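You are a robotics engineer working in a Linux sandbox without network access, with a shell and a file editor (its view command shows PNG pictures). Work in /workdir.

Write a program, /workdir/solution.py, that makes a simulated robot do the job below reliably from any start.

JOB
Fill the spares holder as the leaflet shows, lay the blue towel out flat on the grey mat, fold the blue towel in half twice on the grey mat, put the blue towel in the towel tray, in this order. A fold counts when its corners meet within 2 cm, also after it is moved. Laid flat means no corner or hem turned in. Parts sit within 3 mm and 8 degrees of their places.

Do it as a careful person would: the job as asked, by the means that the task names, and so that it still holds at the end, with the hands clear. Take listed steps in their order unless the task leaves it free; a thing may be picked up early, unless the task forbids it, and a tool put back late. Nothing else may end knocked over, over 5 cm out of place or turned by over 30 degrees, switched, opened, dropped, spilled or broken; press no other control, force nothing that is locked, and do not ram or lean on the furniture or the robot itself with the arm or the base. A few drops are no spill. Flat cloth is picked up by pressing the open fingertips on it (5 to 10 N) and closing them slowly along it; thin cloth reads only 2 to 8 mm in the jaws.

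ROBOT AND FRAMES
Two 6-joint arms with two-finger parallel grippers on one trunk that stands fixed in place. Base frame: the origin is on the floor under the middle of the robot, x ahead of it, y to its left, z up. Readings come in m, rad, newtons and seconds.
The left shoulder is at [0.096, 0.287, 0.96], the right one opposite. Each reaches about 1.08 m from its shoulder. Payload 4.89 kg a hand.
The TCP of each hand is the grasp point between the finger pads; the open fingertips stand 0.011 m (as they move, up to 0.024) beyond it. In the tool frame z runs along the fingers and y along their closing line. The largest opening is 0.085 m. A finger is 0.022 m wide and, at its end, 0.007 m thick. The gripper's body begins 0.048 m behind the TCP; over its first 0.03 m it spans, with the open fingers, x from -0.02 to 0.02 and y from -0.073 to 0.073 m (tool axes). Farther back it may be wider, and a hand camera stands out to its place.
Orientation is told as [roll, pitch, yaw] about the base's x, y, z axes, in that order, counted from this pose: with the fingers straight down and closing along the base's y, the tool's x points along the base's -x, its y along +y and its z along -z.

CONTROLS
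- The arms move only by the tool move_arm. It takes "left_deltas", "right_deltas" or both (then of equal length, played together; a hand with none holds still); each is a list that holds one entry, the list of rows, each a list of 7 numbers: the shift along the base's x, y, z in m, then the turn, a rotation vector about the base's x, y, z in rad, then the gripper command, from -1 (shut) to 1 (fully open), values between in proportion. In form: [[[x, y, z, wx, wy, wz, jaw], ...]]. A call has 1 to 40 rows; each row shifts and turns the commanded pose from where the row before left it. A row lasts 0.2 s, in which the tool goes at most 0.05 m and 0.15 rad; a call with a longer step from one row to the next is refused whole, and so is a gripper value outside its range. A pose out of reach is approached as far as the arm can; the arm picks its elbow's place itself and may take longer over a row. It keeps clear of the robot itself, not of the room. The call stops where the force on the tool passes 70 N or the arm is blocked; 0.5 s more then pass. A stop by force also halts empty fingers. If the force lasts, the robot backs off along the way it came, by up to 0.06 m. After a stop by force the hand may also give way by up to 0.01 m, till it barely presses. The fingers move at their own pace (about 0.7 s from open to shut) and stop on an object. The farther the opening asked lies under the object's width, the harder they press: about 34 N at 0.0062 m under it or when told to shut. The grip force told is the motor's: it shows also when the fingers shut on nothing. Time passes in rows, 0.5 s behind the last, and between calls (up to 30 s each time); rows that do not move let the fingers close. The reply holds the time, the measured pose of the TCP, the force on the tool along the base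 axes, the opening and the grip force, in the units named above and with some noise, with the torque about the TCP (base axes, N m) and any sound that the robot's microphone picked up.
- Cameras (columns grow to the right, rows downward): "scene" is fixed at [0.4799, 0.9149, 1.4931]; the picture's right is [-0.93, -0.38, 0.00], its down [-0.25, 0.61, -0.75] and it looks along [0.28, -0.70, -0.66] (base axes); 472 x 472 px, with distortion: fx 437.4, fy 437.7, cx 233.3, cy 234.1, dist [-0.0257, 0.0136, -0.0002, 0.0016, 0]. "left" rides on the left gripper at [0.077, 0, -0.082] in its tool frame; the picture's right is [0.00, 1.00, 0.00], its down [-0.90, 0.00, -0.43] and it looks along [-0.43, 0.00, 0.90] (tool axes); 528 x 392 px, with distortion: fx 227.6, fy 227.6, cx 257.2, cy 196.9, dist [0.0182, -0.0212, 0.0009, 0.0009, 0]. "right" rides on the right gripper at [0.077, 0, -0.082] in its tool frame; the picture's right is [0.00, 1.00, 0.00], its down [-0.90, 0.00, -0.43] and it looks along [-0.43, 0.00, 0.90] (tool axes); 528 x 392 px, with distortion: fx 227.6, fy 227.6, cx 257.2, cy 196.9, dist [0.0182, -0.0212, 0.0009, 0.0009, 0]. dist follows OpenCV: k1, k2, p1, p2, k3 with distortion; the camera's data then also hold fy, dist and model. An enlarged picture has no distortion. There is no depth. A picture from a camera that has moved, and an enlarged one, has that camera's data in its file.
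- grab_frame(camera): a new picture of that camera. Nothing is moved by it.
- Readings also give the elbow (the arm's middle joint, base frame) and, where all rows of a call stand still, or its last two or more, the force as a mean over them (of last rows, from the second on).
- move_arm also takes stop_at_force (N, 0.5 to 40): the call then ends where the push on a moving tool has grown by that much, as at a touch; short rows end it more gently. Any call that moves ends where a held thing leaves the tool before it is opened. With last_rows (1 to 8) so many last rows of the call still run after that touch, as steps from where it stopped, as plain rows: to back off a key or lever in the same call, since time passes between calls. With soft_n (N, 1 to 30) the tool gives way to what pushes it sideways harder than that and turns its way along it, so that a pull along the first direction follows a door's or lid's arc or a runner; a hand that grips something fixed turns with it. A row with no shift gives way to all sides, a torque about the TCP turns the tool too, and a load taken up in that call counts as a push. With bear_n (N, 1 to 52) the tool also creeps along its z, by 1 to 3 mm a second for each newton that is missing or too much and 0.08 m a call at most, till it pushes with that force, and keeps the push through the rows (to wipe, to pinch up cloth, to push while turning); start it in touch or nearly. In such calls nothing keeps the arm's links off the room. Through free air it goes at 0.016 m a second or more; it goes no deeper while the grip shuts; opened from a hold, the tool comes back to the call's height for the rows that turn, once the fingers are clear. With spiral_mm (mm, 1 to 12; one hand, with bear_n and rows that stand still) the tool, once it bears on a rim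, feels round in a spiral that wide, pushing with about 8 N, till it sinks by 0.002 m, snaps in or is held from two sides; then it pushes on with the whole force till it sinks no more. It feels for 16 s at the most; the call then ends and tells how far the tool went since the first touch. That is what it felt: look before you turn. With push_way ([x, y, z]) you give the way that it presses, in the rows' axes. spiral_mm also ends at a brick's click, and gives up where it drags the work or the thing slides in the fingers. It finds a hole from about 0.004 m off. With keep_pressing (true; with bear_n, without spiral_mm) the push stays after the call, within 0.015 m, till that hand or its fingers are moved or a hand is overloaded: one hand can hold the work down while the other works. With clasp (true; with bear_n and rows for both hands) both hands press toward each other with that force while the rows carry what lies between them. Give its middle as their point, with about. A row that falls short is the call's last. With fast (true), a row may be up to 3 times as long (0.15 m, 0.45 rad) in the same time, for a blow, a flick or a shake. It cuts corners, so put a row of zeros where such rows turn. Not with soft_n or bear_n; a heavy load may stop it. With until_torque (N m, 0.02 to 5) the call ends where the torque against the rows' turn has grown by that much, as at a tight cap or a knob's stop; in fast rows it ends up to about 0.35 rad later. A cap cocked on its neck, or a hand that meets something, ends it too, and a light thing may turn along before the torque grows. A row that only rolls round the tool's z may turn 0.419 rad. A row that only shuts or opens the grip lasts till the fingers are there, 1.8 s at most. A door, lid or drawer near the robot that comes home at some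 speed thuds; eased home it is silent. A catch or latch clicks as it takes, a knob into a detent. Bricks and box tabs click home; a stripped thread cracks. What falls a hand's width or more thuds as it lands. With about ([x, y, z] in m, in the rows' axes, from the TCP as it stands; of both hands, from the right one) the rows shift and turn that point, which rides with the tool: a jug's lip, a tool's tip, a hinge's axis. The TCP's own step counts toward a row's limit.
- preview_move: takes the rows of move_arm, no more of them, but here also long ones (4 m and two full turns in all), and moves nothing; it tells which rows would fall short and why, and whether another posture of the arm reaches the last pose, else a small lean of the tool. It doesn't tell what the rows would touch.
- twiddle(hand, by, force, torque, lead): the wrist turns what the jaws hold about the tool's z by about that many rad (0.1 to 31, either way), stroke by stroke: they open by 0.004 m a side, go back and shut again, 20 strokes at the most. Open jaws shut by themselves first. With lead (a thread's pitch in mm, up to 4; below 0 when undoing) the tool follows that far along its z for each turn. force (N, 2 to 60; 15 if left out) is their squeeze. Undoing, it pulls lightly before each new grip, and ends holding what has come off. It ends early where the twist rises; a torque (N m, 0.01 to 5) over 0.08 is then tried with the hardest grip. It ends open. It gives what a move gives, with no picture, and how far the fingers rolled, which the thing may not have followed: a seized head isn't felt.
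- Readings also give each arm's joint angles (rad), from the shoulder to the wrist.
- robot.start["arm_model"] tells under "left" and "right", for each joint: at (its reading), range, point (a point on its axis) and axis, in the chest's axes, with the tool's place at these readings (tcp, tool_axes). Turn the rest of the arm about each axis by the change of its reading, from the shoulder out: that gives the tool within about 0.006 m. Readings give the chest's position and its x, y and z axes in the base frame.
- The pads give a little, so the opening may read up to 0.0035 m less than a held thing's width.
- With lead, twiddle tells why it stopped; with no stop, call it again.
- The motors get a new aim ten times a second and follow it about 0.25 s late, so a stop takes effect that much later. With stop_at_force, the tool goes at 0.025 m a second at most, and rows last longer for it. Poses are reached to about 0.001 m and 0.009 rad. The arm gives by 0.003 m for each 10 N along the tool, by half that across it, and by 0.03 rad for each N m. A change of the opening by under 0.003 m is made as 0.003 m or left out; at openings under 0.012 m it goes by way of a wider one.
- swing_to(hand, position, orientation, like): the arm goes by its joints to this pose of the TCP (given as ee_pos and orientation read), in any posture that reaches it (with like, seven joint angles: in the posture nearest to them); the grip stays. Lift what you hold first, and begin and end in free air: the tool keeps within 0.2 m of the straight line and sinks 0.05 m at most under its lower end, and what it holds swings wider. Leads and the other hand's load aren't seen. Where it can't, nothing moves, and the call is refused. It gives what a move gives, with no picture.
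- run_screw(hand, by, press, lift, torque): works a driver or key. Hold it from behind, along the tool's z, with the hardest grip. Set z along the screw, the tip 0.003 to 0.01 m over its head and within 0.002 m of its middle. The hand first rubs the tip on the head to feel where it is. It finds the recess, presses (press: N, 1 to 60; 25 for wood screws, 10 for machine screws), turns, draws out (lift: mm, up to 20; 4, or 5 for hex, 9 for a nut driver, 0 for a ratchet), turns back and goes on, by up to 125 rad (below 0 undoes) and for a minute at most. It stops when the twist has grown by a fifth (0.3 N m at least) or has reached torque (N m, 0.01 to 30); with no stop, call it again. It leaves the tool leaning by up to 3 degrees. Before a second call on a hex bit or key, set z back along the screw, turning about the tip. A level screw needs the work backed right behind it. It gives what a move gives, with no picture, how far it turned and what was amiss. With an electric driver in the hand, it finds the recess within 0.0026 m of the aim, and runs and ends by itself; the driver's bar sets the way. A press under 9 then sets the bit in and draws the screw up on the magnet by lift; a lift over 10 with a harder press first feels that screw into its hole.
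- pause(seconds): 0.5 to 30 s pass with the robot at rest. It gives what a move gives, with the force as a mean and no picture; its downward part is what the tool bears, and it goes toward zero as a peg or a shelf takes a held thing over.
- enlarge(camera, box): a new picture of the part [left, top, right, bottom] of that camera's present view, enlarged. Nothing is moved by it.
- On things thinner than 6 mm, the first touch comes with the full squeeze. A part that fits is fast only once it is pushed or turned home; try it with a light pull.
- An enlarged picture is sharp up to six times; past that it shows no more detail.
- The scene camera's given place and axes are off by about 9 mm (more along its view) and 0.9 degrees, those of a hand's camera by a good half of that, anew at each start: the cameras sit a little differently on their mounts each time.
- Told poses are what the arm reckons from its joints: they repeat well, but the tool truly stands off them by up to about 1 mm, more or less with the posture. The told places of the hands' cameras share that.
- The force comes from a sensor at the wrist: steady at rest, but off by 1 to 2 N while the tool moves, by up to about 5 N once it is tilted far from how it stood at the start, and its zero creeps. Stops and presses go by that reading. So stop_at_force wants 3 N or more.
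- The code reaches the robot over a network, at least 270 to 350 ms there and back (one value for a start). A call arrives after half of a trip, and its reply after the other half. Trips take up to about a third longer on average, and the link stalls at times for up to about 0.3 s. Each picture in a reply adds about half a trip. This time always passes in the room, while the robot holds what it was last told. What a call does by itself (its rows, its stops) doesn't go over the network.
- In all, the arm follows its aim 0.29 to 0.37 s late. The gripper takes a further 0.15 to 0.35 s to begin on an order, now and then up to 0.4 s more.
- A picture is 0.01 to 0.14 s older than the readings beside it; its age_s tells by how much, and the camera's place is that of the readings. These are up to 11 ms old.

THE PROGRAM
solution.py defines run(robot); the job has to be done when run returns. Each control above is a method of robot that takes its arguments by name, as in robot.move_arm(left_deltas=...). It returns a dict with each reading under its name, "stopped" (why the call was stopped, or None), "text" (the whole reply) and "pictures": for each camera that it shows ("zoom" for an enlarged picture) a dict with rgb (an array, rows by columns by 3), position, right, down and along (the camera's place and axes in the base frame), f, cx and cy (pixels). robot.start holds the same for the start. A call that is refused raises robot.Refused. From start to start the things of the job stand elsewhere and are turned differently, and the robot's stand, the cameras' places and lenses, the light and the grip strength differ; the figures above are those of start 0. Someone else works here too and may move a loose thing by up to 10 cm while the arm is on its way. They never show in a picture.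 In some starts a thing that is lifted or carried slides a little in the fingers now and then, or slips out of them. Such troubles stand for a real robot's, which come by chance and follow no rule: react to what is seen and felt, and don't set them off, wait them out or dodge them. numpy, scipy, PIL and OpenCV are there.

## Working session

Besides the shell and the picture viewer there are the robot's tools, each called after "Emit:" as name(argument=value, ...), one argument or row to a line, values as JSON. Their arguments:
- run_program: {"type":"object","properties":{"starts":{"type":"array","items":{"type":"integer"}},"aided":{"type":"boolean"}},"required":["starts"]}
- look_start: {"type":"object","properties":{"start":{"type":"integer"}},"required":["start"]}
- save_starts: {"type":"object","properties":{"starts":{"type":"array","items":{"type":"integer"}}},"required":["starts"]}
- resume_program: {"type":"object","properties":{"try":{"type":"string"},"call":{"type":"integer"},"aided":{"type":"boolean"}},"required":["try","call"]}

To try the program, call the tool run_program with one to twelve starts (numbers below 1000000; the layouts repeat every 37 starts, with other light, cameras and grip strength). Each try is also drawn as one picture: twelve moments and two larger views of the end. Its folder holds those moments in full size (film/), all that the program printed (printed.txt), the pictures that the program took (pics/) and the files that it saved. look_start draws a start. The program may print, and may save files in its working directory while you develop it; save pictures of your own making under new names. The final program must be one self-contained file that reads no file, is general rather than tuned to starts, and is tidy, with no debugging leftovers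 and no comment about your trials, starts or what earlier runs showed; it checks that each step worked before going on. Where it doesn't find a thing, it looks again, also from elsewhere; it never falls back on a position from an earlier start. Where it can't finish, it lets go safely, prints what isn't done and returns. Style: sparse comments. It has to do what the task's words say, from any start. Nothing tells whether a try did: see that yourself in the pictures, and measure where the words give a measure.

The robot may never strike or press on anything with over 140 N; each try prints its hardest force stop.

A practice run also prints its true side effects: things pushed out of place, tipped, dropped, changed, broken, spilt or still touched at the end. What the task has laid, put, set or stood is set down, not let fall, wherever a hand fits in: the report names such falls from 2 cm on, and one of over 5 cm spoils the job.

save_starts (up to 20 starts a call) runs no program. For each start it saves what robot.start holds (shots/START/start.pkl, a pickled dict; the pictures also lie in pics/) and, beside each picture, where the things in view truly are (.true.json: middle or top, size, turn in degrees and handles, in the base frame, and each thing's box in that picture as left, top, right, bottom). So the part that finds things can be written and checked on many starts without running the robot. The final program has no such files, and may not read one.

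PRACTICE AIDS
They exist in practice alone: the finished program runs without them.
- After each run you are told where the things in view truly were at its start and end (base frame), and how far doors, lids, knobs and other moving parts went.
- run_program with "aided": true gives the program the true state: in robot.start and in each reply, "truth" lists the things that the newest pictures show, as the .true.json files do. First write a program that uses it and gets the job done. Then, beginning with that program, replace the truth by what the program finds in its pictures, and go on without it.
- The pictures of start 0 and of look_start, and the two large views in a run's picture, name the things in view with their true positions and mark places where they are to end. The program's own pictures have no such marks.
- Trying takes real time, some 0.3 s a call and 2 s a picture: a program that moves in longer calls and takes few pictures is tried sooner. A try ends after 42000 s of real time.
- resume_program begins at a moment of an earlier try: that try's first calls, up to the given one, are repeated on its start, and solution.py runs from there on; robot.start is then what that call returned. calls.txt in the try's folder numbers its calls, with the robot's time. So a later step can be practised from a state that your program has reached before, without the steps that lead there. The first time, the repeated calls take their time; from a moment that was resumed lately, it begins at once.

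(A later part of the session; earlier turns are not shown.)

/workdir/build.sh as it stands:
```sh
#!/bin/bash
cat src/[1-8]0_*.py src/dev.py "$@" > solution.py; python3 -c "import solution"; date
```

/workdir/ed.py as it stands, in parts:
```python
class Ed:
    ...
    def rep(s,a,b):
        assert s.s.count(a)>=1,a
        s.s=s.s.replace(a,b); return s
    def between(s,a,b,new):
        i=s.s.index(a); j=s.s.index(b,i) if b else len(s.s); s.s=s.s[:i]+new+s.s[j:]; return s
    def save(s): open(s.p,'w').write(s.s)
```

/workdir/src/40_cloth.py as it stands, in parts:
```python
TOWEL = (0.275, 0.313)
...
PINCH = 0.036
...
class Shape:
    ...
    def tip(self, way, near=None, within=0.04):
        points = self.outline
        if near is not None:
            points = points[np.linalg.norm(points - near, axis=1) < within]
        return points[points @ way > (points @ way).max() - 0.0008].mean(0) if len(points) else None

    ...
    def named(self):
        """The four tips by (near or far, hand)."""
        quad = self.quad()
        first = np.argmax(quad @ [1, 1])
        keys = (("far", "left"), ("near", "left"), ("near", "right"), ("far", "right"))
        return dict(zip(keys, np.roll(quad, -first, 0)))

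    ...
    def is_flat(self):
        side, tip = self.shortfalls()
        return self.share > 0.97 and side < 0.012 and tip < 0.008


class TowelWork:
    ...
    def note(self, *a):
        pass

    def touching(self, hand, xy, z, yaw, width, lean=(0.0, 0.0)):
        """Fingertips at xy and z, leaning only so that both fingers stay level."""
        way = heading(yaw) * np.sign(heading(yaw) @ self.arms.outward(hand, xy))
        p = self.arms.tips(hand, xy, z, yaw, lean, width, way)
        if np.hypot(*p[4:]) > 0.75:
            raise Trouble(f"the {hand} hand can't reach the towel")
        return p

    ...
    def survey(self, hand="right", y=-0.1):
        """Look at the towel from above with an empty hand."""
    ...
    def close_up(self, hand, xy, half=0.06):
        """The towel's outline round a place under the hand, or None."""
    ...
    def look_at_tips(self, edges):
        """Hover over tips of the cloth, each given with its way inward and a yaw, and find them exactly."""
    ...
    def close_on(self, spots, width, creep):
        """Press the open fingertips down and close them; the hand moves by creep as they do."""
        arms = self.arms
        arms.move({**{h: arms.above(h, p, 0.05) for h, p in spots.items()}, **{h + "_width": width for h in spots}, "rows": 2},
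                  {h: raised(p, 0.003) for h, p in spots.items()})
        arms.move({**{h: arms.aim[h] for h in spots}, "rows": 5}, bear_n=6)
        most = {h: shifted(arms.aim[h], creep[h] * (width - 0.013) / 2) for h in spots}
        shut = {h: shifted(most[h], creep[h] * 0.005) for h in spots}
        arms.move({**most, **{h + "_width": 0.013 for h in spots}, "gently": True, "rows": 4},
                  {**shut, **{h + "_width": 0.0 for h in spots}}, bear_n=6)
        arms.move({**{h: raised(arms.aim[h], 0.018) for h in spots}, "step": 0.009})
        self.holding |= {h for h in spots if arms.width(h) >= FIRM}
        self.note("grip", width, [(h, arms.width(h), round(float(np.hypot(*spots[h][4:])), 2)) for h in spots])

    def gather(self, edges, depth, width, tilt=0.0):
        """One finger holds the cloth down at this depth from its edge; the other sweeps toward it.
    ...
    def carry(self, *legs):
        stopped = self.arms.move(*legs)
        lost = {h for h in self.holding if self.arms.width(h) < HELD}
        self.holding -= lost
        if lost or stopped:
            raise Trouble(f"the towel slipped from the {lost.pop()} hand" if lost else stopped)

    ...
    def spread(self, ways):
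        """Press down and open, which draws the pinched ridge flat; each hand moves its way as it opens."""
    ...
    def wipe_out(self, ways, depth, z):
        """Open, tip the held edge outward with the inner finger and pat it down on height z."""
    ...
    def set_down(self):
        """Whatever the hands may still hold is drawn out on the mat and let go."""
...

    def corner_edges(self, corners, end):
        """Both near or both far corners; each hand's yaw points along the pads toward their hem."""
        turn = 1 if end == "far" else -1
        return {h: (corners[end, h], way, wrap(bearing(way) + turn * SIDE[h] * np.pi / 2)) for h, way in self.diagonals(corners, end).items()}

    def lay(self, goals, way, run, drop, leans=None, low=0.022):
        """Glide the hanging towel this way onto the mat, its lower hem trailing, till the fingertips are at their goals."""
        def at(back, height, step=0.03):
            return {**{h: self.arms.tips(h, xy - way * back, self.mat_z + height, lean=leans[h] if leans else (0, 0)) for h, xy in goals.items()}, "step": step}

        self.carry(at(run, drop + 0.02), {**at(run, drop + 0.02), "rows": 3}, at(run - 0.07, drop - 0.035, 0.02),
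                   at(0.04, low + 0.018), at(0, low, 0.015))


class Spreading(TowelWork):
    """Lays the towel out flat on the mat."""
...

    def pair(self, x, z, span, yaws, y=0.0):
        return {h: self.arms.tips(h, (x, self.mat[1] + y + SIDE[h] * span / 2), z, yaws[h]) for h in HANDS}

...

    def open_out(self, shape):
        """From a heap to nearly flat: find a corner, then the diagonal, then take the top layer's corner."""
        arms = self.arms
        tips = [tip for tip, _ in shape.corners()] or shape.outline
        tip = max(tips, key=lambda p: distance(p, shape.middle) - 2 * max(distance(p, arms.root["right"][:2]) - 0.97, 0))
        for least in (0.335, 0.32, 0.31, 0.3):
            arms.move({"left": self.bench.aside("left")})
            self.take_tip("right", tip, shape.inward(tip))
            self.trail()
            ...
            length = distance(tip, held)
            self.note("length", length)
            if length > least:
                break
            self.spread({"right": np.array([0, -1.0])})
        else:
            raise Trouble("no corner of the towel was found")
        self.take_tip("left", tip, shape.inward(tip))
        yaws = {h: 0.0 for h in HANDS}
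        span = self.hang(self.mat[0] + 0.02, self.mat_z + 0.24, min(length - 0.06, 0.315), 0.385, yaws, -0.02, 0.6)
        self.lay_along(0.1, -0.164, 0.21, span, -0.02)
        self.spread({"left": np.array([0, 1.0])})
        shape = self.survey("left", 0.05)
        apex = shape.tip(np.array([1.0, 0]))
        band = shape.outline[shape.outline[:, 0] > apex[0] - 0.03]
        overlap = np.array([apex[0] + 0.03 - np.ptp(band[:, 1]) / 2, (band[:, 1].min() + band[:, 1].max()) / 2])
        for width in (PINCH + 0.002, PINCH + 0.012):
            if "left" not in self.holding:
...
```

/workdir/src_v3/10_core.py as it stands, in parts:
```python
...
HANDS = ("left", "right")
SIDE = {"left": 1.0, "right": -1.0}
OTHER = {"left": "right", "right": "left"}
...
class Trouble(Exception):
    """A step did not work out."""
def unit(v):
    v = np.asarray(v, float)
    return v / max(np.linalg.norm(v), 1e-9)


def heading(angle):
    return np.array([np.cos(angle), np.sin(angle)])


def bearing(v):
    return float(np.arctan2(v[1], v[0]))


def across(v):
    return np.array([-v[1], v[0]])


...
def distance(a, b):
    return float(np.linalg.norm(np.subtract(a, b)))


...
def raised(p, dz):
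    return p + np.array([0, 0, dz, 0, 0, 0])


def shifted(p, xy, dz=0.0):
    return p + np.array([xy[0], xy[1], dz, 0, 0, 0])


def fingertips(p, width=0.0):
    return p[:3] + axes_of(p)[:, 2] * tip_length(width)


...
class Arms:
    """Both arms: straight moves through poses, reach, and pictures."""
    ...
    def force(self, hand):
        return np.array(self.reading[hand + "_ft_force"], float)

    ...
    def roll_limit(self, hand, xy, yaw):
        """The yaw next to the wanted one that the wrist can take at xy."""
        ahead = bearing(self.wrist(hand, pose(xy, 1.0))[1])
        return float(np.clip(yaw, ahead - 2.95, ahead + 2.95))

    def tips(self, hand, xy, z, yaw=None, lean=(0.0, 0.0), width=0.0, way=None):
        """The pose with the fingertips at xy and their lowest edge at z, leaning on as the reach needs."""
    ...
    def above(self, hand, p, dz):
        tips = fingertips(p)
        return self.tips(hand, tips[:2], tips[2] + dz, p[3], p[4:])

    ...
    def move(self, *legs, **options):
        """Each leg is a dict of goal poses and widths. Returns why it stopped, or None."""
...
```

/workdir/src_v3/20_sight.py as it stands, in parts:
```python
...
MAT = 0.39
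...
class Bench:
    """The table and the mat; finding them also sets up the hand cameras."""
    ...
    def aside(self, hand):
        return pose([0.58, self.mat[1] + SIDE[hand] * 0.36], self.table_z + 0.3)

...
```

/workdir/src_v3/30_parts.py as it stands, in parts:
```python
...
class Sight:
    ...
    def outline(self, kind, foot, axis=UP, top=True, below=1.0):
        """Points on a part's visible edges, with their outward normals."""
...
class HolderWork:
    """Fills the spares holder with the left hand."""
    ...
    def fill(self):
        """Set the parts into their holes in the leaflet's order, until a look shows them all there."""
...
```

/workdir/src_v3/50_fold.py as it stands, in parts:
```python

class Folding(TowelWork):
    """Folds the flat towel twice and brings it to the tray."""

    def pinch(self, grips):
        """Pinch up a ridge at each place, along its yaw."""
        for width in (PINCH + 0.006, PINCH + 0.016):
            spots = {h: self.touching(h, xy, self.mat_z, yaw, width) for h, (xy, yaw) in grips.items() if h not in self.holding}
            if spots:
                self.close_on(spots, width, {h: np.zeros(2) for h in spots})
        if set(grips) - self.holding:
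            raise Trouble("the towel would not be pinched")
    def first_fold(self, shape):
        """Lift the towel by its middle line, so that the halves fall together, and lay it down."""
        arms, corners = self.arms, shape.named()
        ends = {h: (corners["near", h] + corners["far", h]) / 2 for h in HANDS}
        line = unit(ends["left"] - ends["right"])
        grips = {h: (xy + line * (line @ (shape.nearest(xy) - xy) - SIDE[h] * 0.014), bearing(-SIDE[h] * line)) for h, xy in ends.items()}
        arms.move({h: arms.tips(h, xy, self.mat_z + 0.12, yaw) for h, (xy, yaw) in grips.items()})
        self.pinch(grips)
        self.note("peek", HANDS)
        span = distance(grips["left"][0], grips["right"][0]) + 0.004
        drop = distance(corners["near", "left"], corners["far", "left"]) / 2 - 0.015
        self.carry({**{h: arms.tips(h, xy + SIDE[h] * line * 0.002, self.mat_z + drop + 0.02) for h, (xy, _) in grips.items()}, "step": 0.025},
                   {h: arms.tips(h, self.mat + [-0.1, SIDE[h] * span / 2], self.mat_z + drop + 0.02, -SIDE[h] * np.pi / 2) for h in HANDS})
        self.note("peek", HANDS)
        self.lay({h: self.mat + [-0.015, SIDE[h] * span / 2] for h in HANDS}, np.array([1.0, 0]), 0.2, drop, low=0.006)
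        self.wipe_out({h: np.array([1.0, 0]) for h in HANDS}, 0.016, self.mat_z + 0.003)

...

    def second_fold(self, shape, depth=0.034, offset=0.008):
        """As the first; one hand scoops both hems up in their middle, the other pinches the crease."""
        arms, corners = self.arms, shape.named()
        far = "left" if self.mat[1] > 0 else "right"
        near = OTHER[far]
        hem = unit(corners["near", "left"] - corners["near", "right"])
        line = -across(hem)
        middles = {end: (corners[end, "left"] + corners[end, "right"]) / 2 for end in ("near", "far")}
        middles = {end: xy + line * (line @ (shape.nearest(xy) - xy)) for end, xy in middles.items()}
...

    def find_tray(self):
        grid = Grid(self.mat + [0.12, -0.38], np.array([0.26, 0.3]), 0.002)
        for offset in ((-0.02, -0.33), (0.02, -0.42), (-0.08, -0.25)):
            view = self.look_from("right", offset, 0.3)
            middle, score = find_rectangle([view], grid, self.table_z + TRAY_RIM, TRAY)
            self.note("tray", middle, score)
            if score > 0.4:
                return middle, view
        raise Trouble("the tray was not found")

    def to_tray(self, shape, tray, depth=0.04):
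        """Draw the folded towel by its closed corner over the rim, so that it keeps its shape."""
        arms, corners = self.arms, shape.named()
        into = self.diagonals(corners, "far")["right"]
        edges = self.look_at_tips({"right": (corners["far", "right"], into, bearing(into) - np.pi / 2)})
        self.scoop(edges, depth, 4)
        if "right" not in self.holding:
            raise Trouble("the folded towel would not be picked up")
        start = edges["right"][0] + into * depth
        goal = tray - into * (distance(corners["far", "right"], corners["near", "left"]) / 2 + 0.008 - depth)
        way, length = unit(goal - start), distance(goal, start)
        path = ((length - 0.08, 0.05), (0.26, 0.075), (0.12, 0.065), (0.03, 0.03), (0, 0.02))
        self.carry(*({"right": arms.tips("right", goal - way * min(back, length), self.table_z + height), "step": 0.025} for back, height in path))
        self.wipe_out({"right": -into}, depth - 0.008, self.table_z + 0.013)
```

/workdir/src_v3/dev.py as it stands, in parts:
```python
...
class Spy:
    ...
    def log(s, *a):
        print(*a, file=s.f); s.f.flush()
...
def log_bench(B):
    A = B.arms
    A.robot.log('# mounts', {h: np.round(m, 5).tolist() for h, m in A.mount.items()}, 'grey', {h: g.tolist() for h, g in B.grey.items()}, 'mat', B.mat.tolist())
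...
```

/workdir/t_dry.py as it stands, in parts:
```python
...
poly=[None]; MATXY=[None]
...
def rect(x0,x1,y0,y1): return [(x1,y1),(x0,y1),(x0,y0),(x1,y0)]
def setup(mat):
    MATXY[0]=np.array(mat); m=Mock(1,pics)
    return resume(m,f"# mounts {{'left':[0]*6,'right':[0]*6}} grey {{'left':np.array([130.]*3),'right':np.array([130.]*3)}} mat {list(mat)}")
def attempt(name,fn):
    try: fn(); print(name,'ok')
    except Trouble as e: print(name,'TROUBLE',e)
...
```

```bash
cd /workdir && rm -rf src_v4 && cp -r src src_v4 && python3 - <<'E'
from ed import Ed
e=Ed('src/40_cloth.py')
e.between('    def pair(self, x, z','    def open_out','''    def pair(self, middle, height, span, turn=0.0, twist=0.0):
        """Both hands at this span round a middle, which is told from the mat's."""
        return {h: self.arms.tips(h, self.mat + middle + SIDE[h] * across(heading(turn)) * span / 2, self.mat_z + height, turn + SIDE[h] * twist)
                for h in HANDS}

    def hang(self, middle, height, span, most, wanted, twist=0.0):
        """Lift the towel and draw the hands apart until it pulls with the wanted force; returns their span."""
        arms = self.arms

        def pull_at(span):
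            poses = self.pair(middle, height, span, 0, twist)
            self.carry(poses, {**poses, "rows": 2})
            return (arms.force("right")[1] - arms.force("left")[1]) / 2

        now = min(span, distance(*(fingertips(arms.aim[h])[:2] for h in HANDS)))
        self.carry({h: arms.above(h, arms.aim[h], 0.1) for h in HANDS}, self.pair(middle, height, now, 0, twist))
        slack = pull_at(span)
        while span < most:
            span += 0.008
            pull = pull_at(span) - slack
            if pull > 0.8:
                span += (wanted - pull) / 400
                break
        self.note("span", span)
        return span

    def lay_along(self, start, end, drop, span, y=0.0):
        goals = {h: self.mat + [end, y + SIDE[h] * span / 2] for h in HANDS}
        self.lay(goals, np.array([np.sign(end - start), 0]), abs(end - start), drop)

''')
e.between('        yaws = {h: 0.0 for h in HANDS}\n        span = self.hang(self.mat[0] + 0.02',None,'''        span = self.hang((-0.1, -0.02), 0.24, min(length - 0.06, 0.315), 0.385, 0.6)
        self.lay_along(-0.17, 0.06, 0.21, span, -0.02)
        self.spread({"left": np.array([0, 1.0])})
        self.take_peak(self.survey("left", 0.05))
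        span = self.hang((0.06, 0), 0.34, 0.2, 0.3, 1.2, np.pi / 4)
        self.lay_along(0.17, -0.119, 0.28, span)
        self.spread({h: unit([-1, SIDE[h]]) for h in HANDS})

    def take_peak(self, shape):
        """The towel lies doubled along its diagonal: pinch where its two free corners overlap, which takes the upper one."""
        nearest = shape.outline[:, 0].min()
        band = shape.outline[shape.outline[:, 0] < nearest + 0.03, 1]
        overlap = np.array([max(nearest - 0.03 + np.ptp(band) / 2, nearest - 0.004), (band.min() + band.max()) / 2])
        for width in (PINCH, PINCH + 0.012):
            self.gather({"left": (overlap, np.array([1.0, 0]), np.pi / 2)}, width + 0.012, width)
            if "left" in self.holding:
                return
        raise Trouble("the top layer would not be pinched")

    def take_hem(self, tips):
        """Pinch a ridge across a hem next to each of its corners."""
        for width in (PINCH, PINCH + 0.01):
            hem = unit(tips["left"] - tips["right"])
            yaw, free = bearing(hem) - np.pi / 2, [h for h in HANDS if h not in self.holding]
            found = self.look_at_tips({h: (tips[h], unit(across(hem) - SIDE[h] * hem), yaw) for h in free})
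            self.gather({h: (found[h][0] + 0.013 * across(hem), -SIDE[h] * hem, yaw) for h in free}, width + 0.009, width)
            if len(self.holding) == 2:
                return
        raise Trouble("a corner of the towel would not be picked up")

    def comb(self, tips, ahead=None):
        """Hang the towel by a hem and draw it over the table's edge, which combs the other hem out.

        With a hand ahead, the towel is laid aslant, that hand's corner farthest.
        """
        self.take_hem(tips)
        inset = PINCH + 0.009
        span = self.hang((-0.1, -0.01), 0.35, min(distance(*tips.values()) - 0.012, 0.29) - 2 * inset, 0.335 - 2 * inset, 1.5)
        turn = -SIDE[ahead] * np.pi / 4 if ahead else 0.0
        way = heading(turn)
        if ahead:
            end, run = [0.07, -SIDE[ahead] * 0.03] - SIDE[ahead] * across(way) * (span / 2 + inset) - 0.013 * way, 0.44
        else:
            end = np.array([TOWEL[int(span + 2 * inset < 0.298)] / 2 - 0.013, -0.01])
            run = end[0] + 0.28
        path = ((run, 0.35, 0.04), (run, 0.2, 0.04), (run - 0.08, 0.13, 0.02), (run - 0.23, 0.06, 0.02), (0.07, 0.03, 0.02), (0, 0.02, 0.02))
        self.carry(*({**self.pair(end - way * back, height, span, turn), "step": step} for back, height, step in path))
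        self.spread({h: SIDE[h] * across(way) for h in HANDS})

    def quarter_turn(self, corners):
        """Turn the worse of the far corners to the near side, where it is combed out."""
        better = max(HANDS, key=lambda h: sum(distance(corners["far", h], corners["near", k]) for k in HANDS))
        self.note("better", better)
        self.comb({h: corners["far", h] for h in HANDS}, better)
        shape = self.survey()
        self.comb({OTHER[better]: shape.tip(np.array([1.0, 0])), better: shape.tip(np.array([0, SIDE[better]]))})

    def on_mat(self, shape):
        return np.abs(shape.outline - self.mat).max() < MAT / 2 + 0.002

    def lay_flat(self, rounds=12):
        combed = False
        for _ in range(rounds):
            try:
                shape = self.survey()
                corners = shape.named()
                if shape.is_flat() and self.on_mat(shape):
                    return shape
                if shape.share < 0.62 or distance(corners["far", "left"], corners["far", "right"]) < 0.215:
                    combed = False
                    self.open_out(shape)
                elif combed:
                    self.quarter_turn(corners)
                else:
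                    self.comb({h: corners["far", h] for h in HANDS})
                    combed = True
            except Trouble as trouble:
                print("towel:", trouble)
                self.note("trouble", str(trouble))
                combed = False
                self.set_down()
        raise Trouble("the towel is not laid flat")
''')
e.between('    def corner_edges','    def lay(self','')
e.rep('''                  {h: raised(p, 0.003) for h, p in spots.items()})
        arms.move({**{h: arms.aim[h] for h in spots}, "rows": 5}, bear_n=6)''','''                  {h: shifted(p, -0.003 * p[4:], 0.003) for h, p in spots.items()})
        arms.move({**{h: arms.aim[h] for h in spots}, "rows": 5}, bear_n=6)''')
e.rep("return self.share > 0.97 and side < 0.012 and tip < 0.008","return self.share > 0.97 and side < 0.011 and tip < 0.0095")
e.save()
e=Ed('src/50_fold.py')
e.rep('''        ends = {h: (corners["near", h] + corners["far", h]) / 2 for h in HANDS}
''','''        ends = {h: (corners["near", h] + corners["far", h]) / 2 - [LIP / 2 + 0.001, 0] for h in HANDS}
''')
e.rep('''

class Folding(TowelWork):''','''

# the first fold lets the lower hem stand out by this much, so that the fingers can get at it
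LIP = 0.007


class Folding(TowelWork):''')
e.between('    def second_fold','    def find_tray','''    def take_lip(self, hand, edge, line, lean):
        """Pinch the lower hem with the fingertips' lower edge; the upper layer rides on it."""
        for width in (PINCH + 0.006, PINCH + 0.016):
            exact = self.look_at_tips({hand: (edge, line, bearing(line))})[hand][0]
            xy = edge + line * (line @ (exact - edge) + 0.004 + 0.011 * np.cos(lean))
            self.close_on({hand: self.touching(hand, xy, self.mat_z, bearing(line), width, line * lean)}, width, {hand: np.zeros(2)})
            if hand in self.holding:
                return xy
        raise Trouble("the towel's hems would not be picked up")

    def second_fold(self, shape, lean=0.45):
        """As the first; one hand pinches the hems in their middle, the other the crease."""
        arms, corners = self.arms, shape.named()
        far = "left" if self.mat[1] > 0 else "right"
        near = OTHER[far]
        line = -across(unit(corners["near", "left"] - corners["near", "right"]))
        middles = {end: (corners[end, "left"] + corners[end, "right"]) / 2 for end in ("near", "far")}
        middles = {end: xy + line * (line @ (shape.nearest(xy) - xy)) for end, xy in middles.items()}
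        crease = middles["far"] - 0.012 * line
        yaws = {near: bearing(line), far: arms.roll_limit(far, crease, bearing(line) - SIDE[far] * np.pi)}
        arms.move({far: self.bench.aside(far)})
        lip = self.take_lip(near, middles["near"], line, lean)
        self.note("peek", [near])
        leans = {near: (0.68, 0.0), far: (0.0, 0.0)}
        self.lean(near, leans[near])
        arms.move({far: arms.tips(far, crease + [0, SIDE[far] * 0.12], self.mat_z + 0.16, yaws[far])}, {far: arms.tips(far, crease, self.mat_z + 0.08)})
        self.pinch({far: (crease, yaws[far])})
        self.note("peek", HANDS)
        drop = distance(corners["near", "left"], corners["near", "right"]) / 2 - 0.015
        x = {near: self.mat[0] - 0.12, far: self.mat[0] - 0.12 + line @ (crease - lip) + 0.002}
        goals = {h: np.array([x[h], self.mat[1] - 0.07]) for h in HANDS}
        yaws = {near: 0.0, far: arms.roll_limit(far, goals[far], -SIDE[far] * np.pi)}
        self.carry({**{h: arms.tips(h, fingertips(arms.aim[h])[:2], self.mat_z + drop + 0.02, lean=leans[h]) for h in HANDS}, "step": 0.025},
                   {h: arms.tips(h, goals[h] + [0, 0.12], self.mat_z + drop + 0.02, yaws[h], leans[h]) for h in HANDS})
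        self.note("peek", HANDS)
        self.lay(goals, np.array([0, -1.0]), 0.2, drop, leans, 0.01)
        self.note("peek", HANDS)
        self.wipe_out({h: np.array([0, -1.0]) for h in HANDS}, 0.016, self.mat_z + 0.006)
        arms.move({far: shifted(arms.aim[far], (0, SIDE[far] * 0.12), 0.08), near: shifted(arms.aim[near], (-0.04, 0), 0.04)},
                  {far: self.bench.aside(far), near: self.bench.aside(near)})

''')
e.rep("/ 2 + 0.008 - depth)","/ 2 - 0.028 - depth)")
e.save()
E
cat > exp/e22.py <<'E'
def folds(A, B, shape, lean):
    F = Folding(A, B)
    F.first_fold(shape)
    shape = F.survey(); c = shape.named(); ref = [c['near', h] for h in HANDS]; F.note('result', 'fold1', ref)
    A.move({h: A.tips(h, c['near', h], B.mat_z + 0.11, 0) for h in HANDS} | {h + '_width': 0.07 for h in HANDS})
    for h in HANDS: F.close_up(h, c['near', h])
    A.robot.log('# lean', lean)
    F.second_fold(shape, lean)
    shape = F.survey(); ref = [shape.named()['near', 'left']]; F.note('result', 'fold2', ref)
    A.move({'right': B.aside('right'), 'left': A.tips('left', ref[0], B.mat_z + 0.11, 0), 'left_width': 0.07}); F.close_up('left', ref[0])
    tray, _ = F.find_tray()
    F.to_tray(shape, tray)
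    F.find_tray(); F.note('result', 'tray', [tray])
def run(robot):
    lean = (0.4, 0.68)[int(round(robot.start['left_ee_pos'][0] * 1e4)) % 2]
    robot = Spy(robot); A = Arms(robot); B = Bench(A); log_bench(B)
    try:
        HolderWork(A, B).fill()
        S = Spreading(A, B)
        try: shape = S.lay_flat(4)
        except Trouble:
            shape = S.survey()
            if shape.share < 0.93: raise
        folds(A, B, shape, lean)
    except Trouble as e: print(e); robot.log('# trouble end', e)
E
./build.sh exp/e22.py; mkdir -p /tmp/m; cat > t_dry3.py <<'E'
from t_dry import *
for mat in ((0.871,-0.1),(0.871,0.1),(0.821,0.0),(0.821,-0.1)):
    A,B=setup(mat); S=Spreading(A,B); F=Folding(A,B); print(mat)
    A.robot.thing=lambda n:{'own_corners':[[0,0,0]]*4,'lies_open':1,'top_z':0,'top':[0,0,0]}
    poly[0]=[(0.06,0.0),(-0.15,0.0),(-0.2,-0.42),(-0.02,-0.2)]; attempt('open_out',lambda:S.open_out(S.survey())); S.set_down()
    for L,W in (TOWEL,TOWEL[::-1]):
        for top in HANDS:
            poly[0]=rect(-L/2,L/2,-W/2-.01,W/2-.01); c=S.survey().named()
            attempt('diamond '+top,lambda:S.comb({h:c['far',h] for h in HANDS},top)); S.set_down()
            s=-SIDE[top]; t=np.array([.07,s*.03]); a=np.array([-.707,s*.707])*W; b=np.array([-.707,-s*.707])*L
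            poly[0]=[t,t+a,t+a+b,t+b][::int(s)]; sh=S.survey()
            attempt('comb',lambda:S.comb({OTHER[top]: sh.tip(np.array([1.0, 0])), top: sh.tip(np.array([0, SIDE[top]]))})); S.set_down()
        poly[0]=rect(-L/2,L/2,-W/2-.01,W/2-.01)
        attempt('fold1',lambda:F.first_fold(F.survey()))
        poly[0]=rect(-L/2-.015,-.015,-W/2,W/2); attempt('fold2',lambda:F.second_fold(F.survey())); F.set_down()
        poly[0]=rect(-.135,L/2-.135,-.08,W/2-.08); attempt('tray',lambda:F.to_tray(F.survey(),F.find_tray()[0]))
E
python3 t_dry3.py 2>&1 | tr '\n' ';'
```

```text
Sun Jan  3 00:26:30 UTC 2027
(0.871, -0.1);open_out TROUBLE the left hand can't reach the towel;diamond left ok;comb ok;diamond right ok;comb ok;fold1 ok;fold2 ok;tray ok;diamond left ok;comb ok;diamond right ok;comb ok;fold1 ok;fold2 ok;tray ok;(0.871, 0.1);open_out TROUBLE the hands would get in each other's way;diamond left ok;comb ok;diamond right ok;comb ok;fold1 ok;fold2 ok;tray ok;diamond left ok;comb ok;diamond right ok;comb ok;fold1 ok;fold2 ok;tray ok;(0.821, 0.0);open_out TROUBLE the hands would get in each other's way;diamond left ok;comb ok;diamond right ok;comb ok;fold1 ok;fold2 ok;tray ok;diamond left ok;comb ok;diamond right ok;comb ok;fold1 ok;fold2 ok;tray ok;(0.821, -0.1);open_out TROUBLE the left hand can't reach the towel;diamond left ok;comb ok;diamond right ok;comb ok;fold1 ok;fold2 ok;tray ok;diamond left ok;comb ok;diamond right ok;comb ok;fold1 ok;fold2 ok;tray ok;
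```

```bash
cd /workdir && cat > t_dry4.py <<'E'
from t_dry import *
for mat in ((0.871,-0.1),(0.871,0.1),(0.821,0.0)):
    A,B=setup(mat); S=Spreading(A,B); F=Folding(A,B); print(mat)
    A.robot.thing=lambda n:{'own_corners':[[0,0,0]]*4,'lies_open':1,'top_z':0,'top':[0,0,0]}
    def note(kind,*a):
        if kind=='span': poly[0]=[(0.07,0.19),(-0.16,-0.01),(0.07,-0.2)]
    S.note=note
    poly[0]=[(0.06,0.0),(-0.15,0.0),(-0.2,-0.42),(-0.02,-0.2)]; attempt('open_out',lambda:S.open_out(S.survey())); S.set_down()
    c0=A.clearance; low=[9]
    def cl(p,w):
        v=c0(p,w); low[0]=min(low[0],v); return v
    A.clearance=cl
    for L,W in (TOWEL,TOWEL[::-1]):
        low[0]=9; poly[0]=rect(-L/2-.015,-.015,-W/2,W/2); attempt('fold2',lambda:F.second_fold(F.survey())); print(low)
E
python3 t_dry4.py 2>&1 | tr '\n' ';'
```

```text
(0.871, -0.1);open_out ok;fold2 ok;[0.03973807465253685];fold2 ok;[0.04410615954194944];(0.871, 0.1);open_out ok;fold2 ok;[0.049699077805762396];fold2 ok;[0.06418367559638778];(0.821, 0.0);open_out ok;fold2 ok;[0.04193405064954709];fold2 ok;[0.04712060888347467];
```

```bash
cd /workdir && sed -i 's/near: (0.68, 0.0)/near: (0.62, 0.0)/' src/50_fold.py && sed -i 's/(0.4, 0.68)/(0.38, 0.62)/' exp/e22.py && ./build.sh exp/e22.py && python3 t_dry4.py | tr '\n' ';'
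```

```text
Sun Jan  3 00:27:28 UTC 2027
(0.871, -0.1);open_out ok;fold2 ok;[0.02737480894726039];fold2 ok;[0.03392991054640108];(0.871, 0.1);open_out ok;fold2 ok;[0.04167393860555958];fold2 ok;[0.05781273189725687];(0.821, 0.0);open_out ok;fold2 ok;[0.031076446407600773];fold2 ok;[0.037548471272245344];
```

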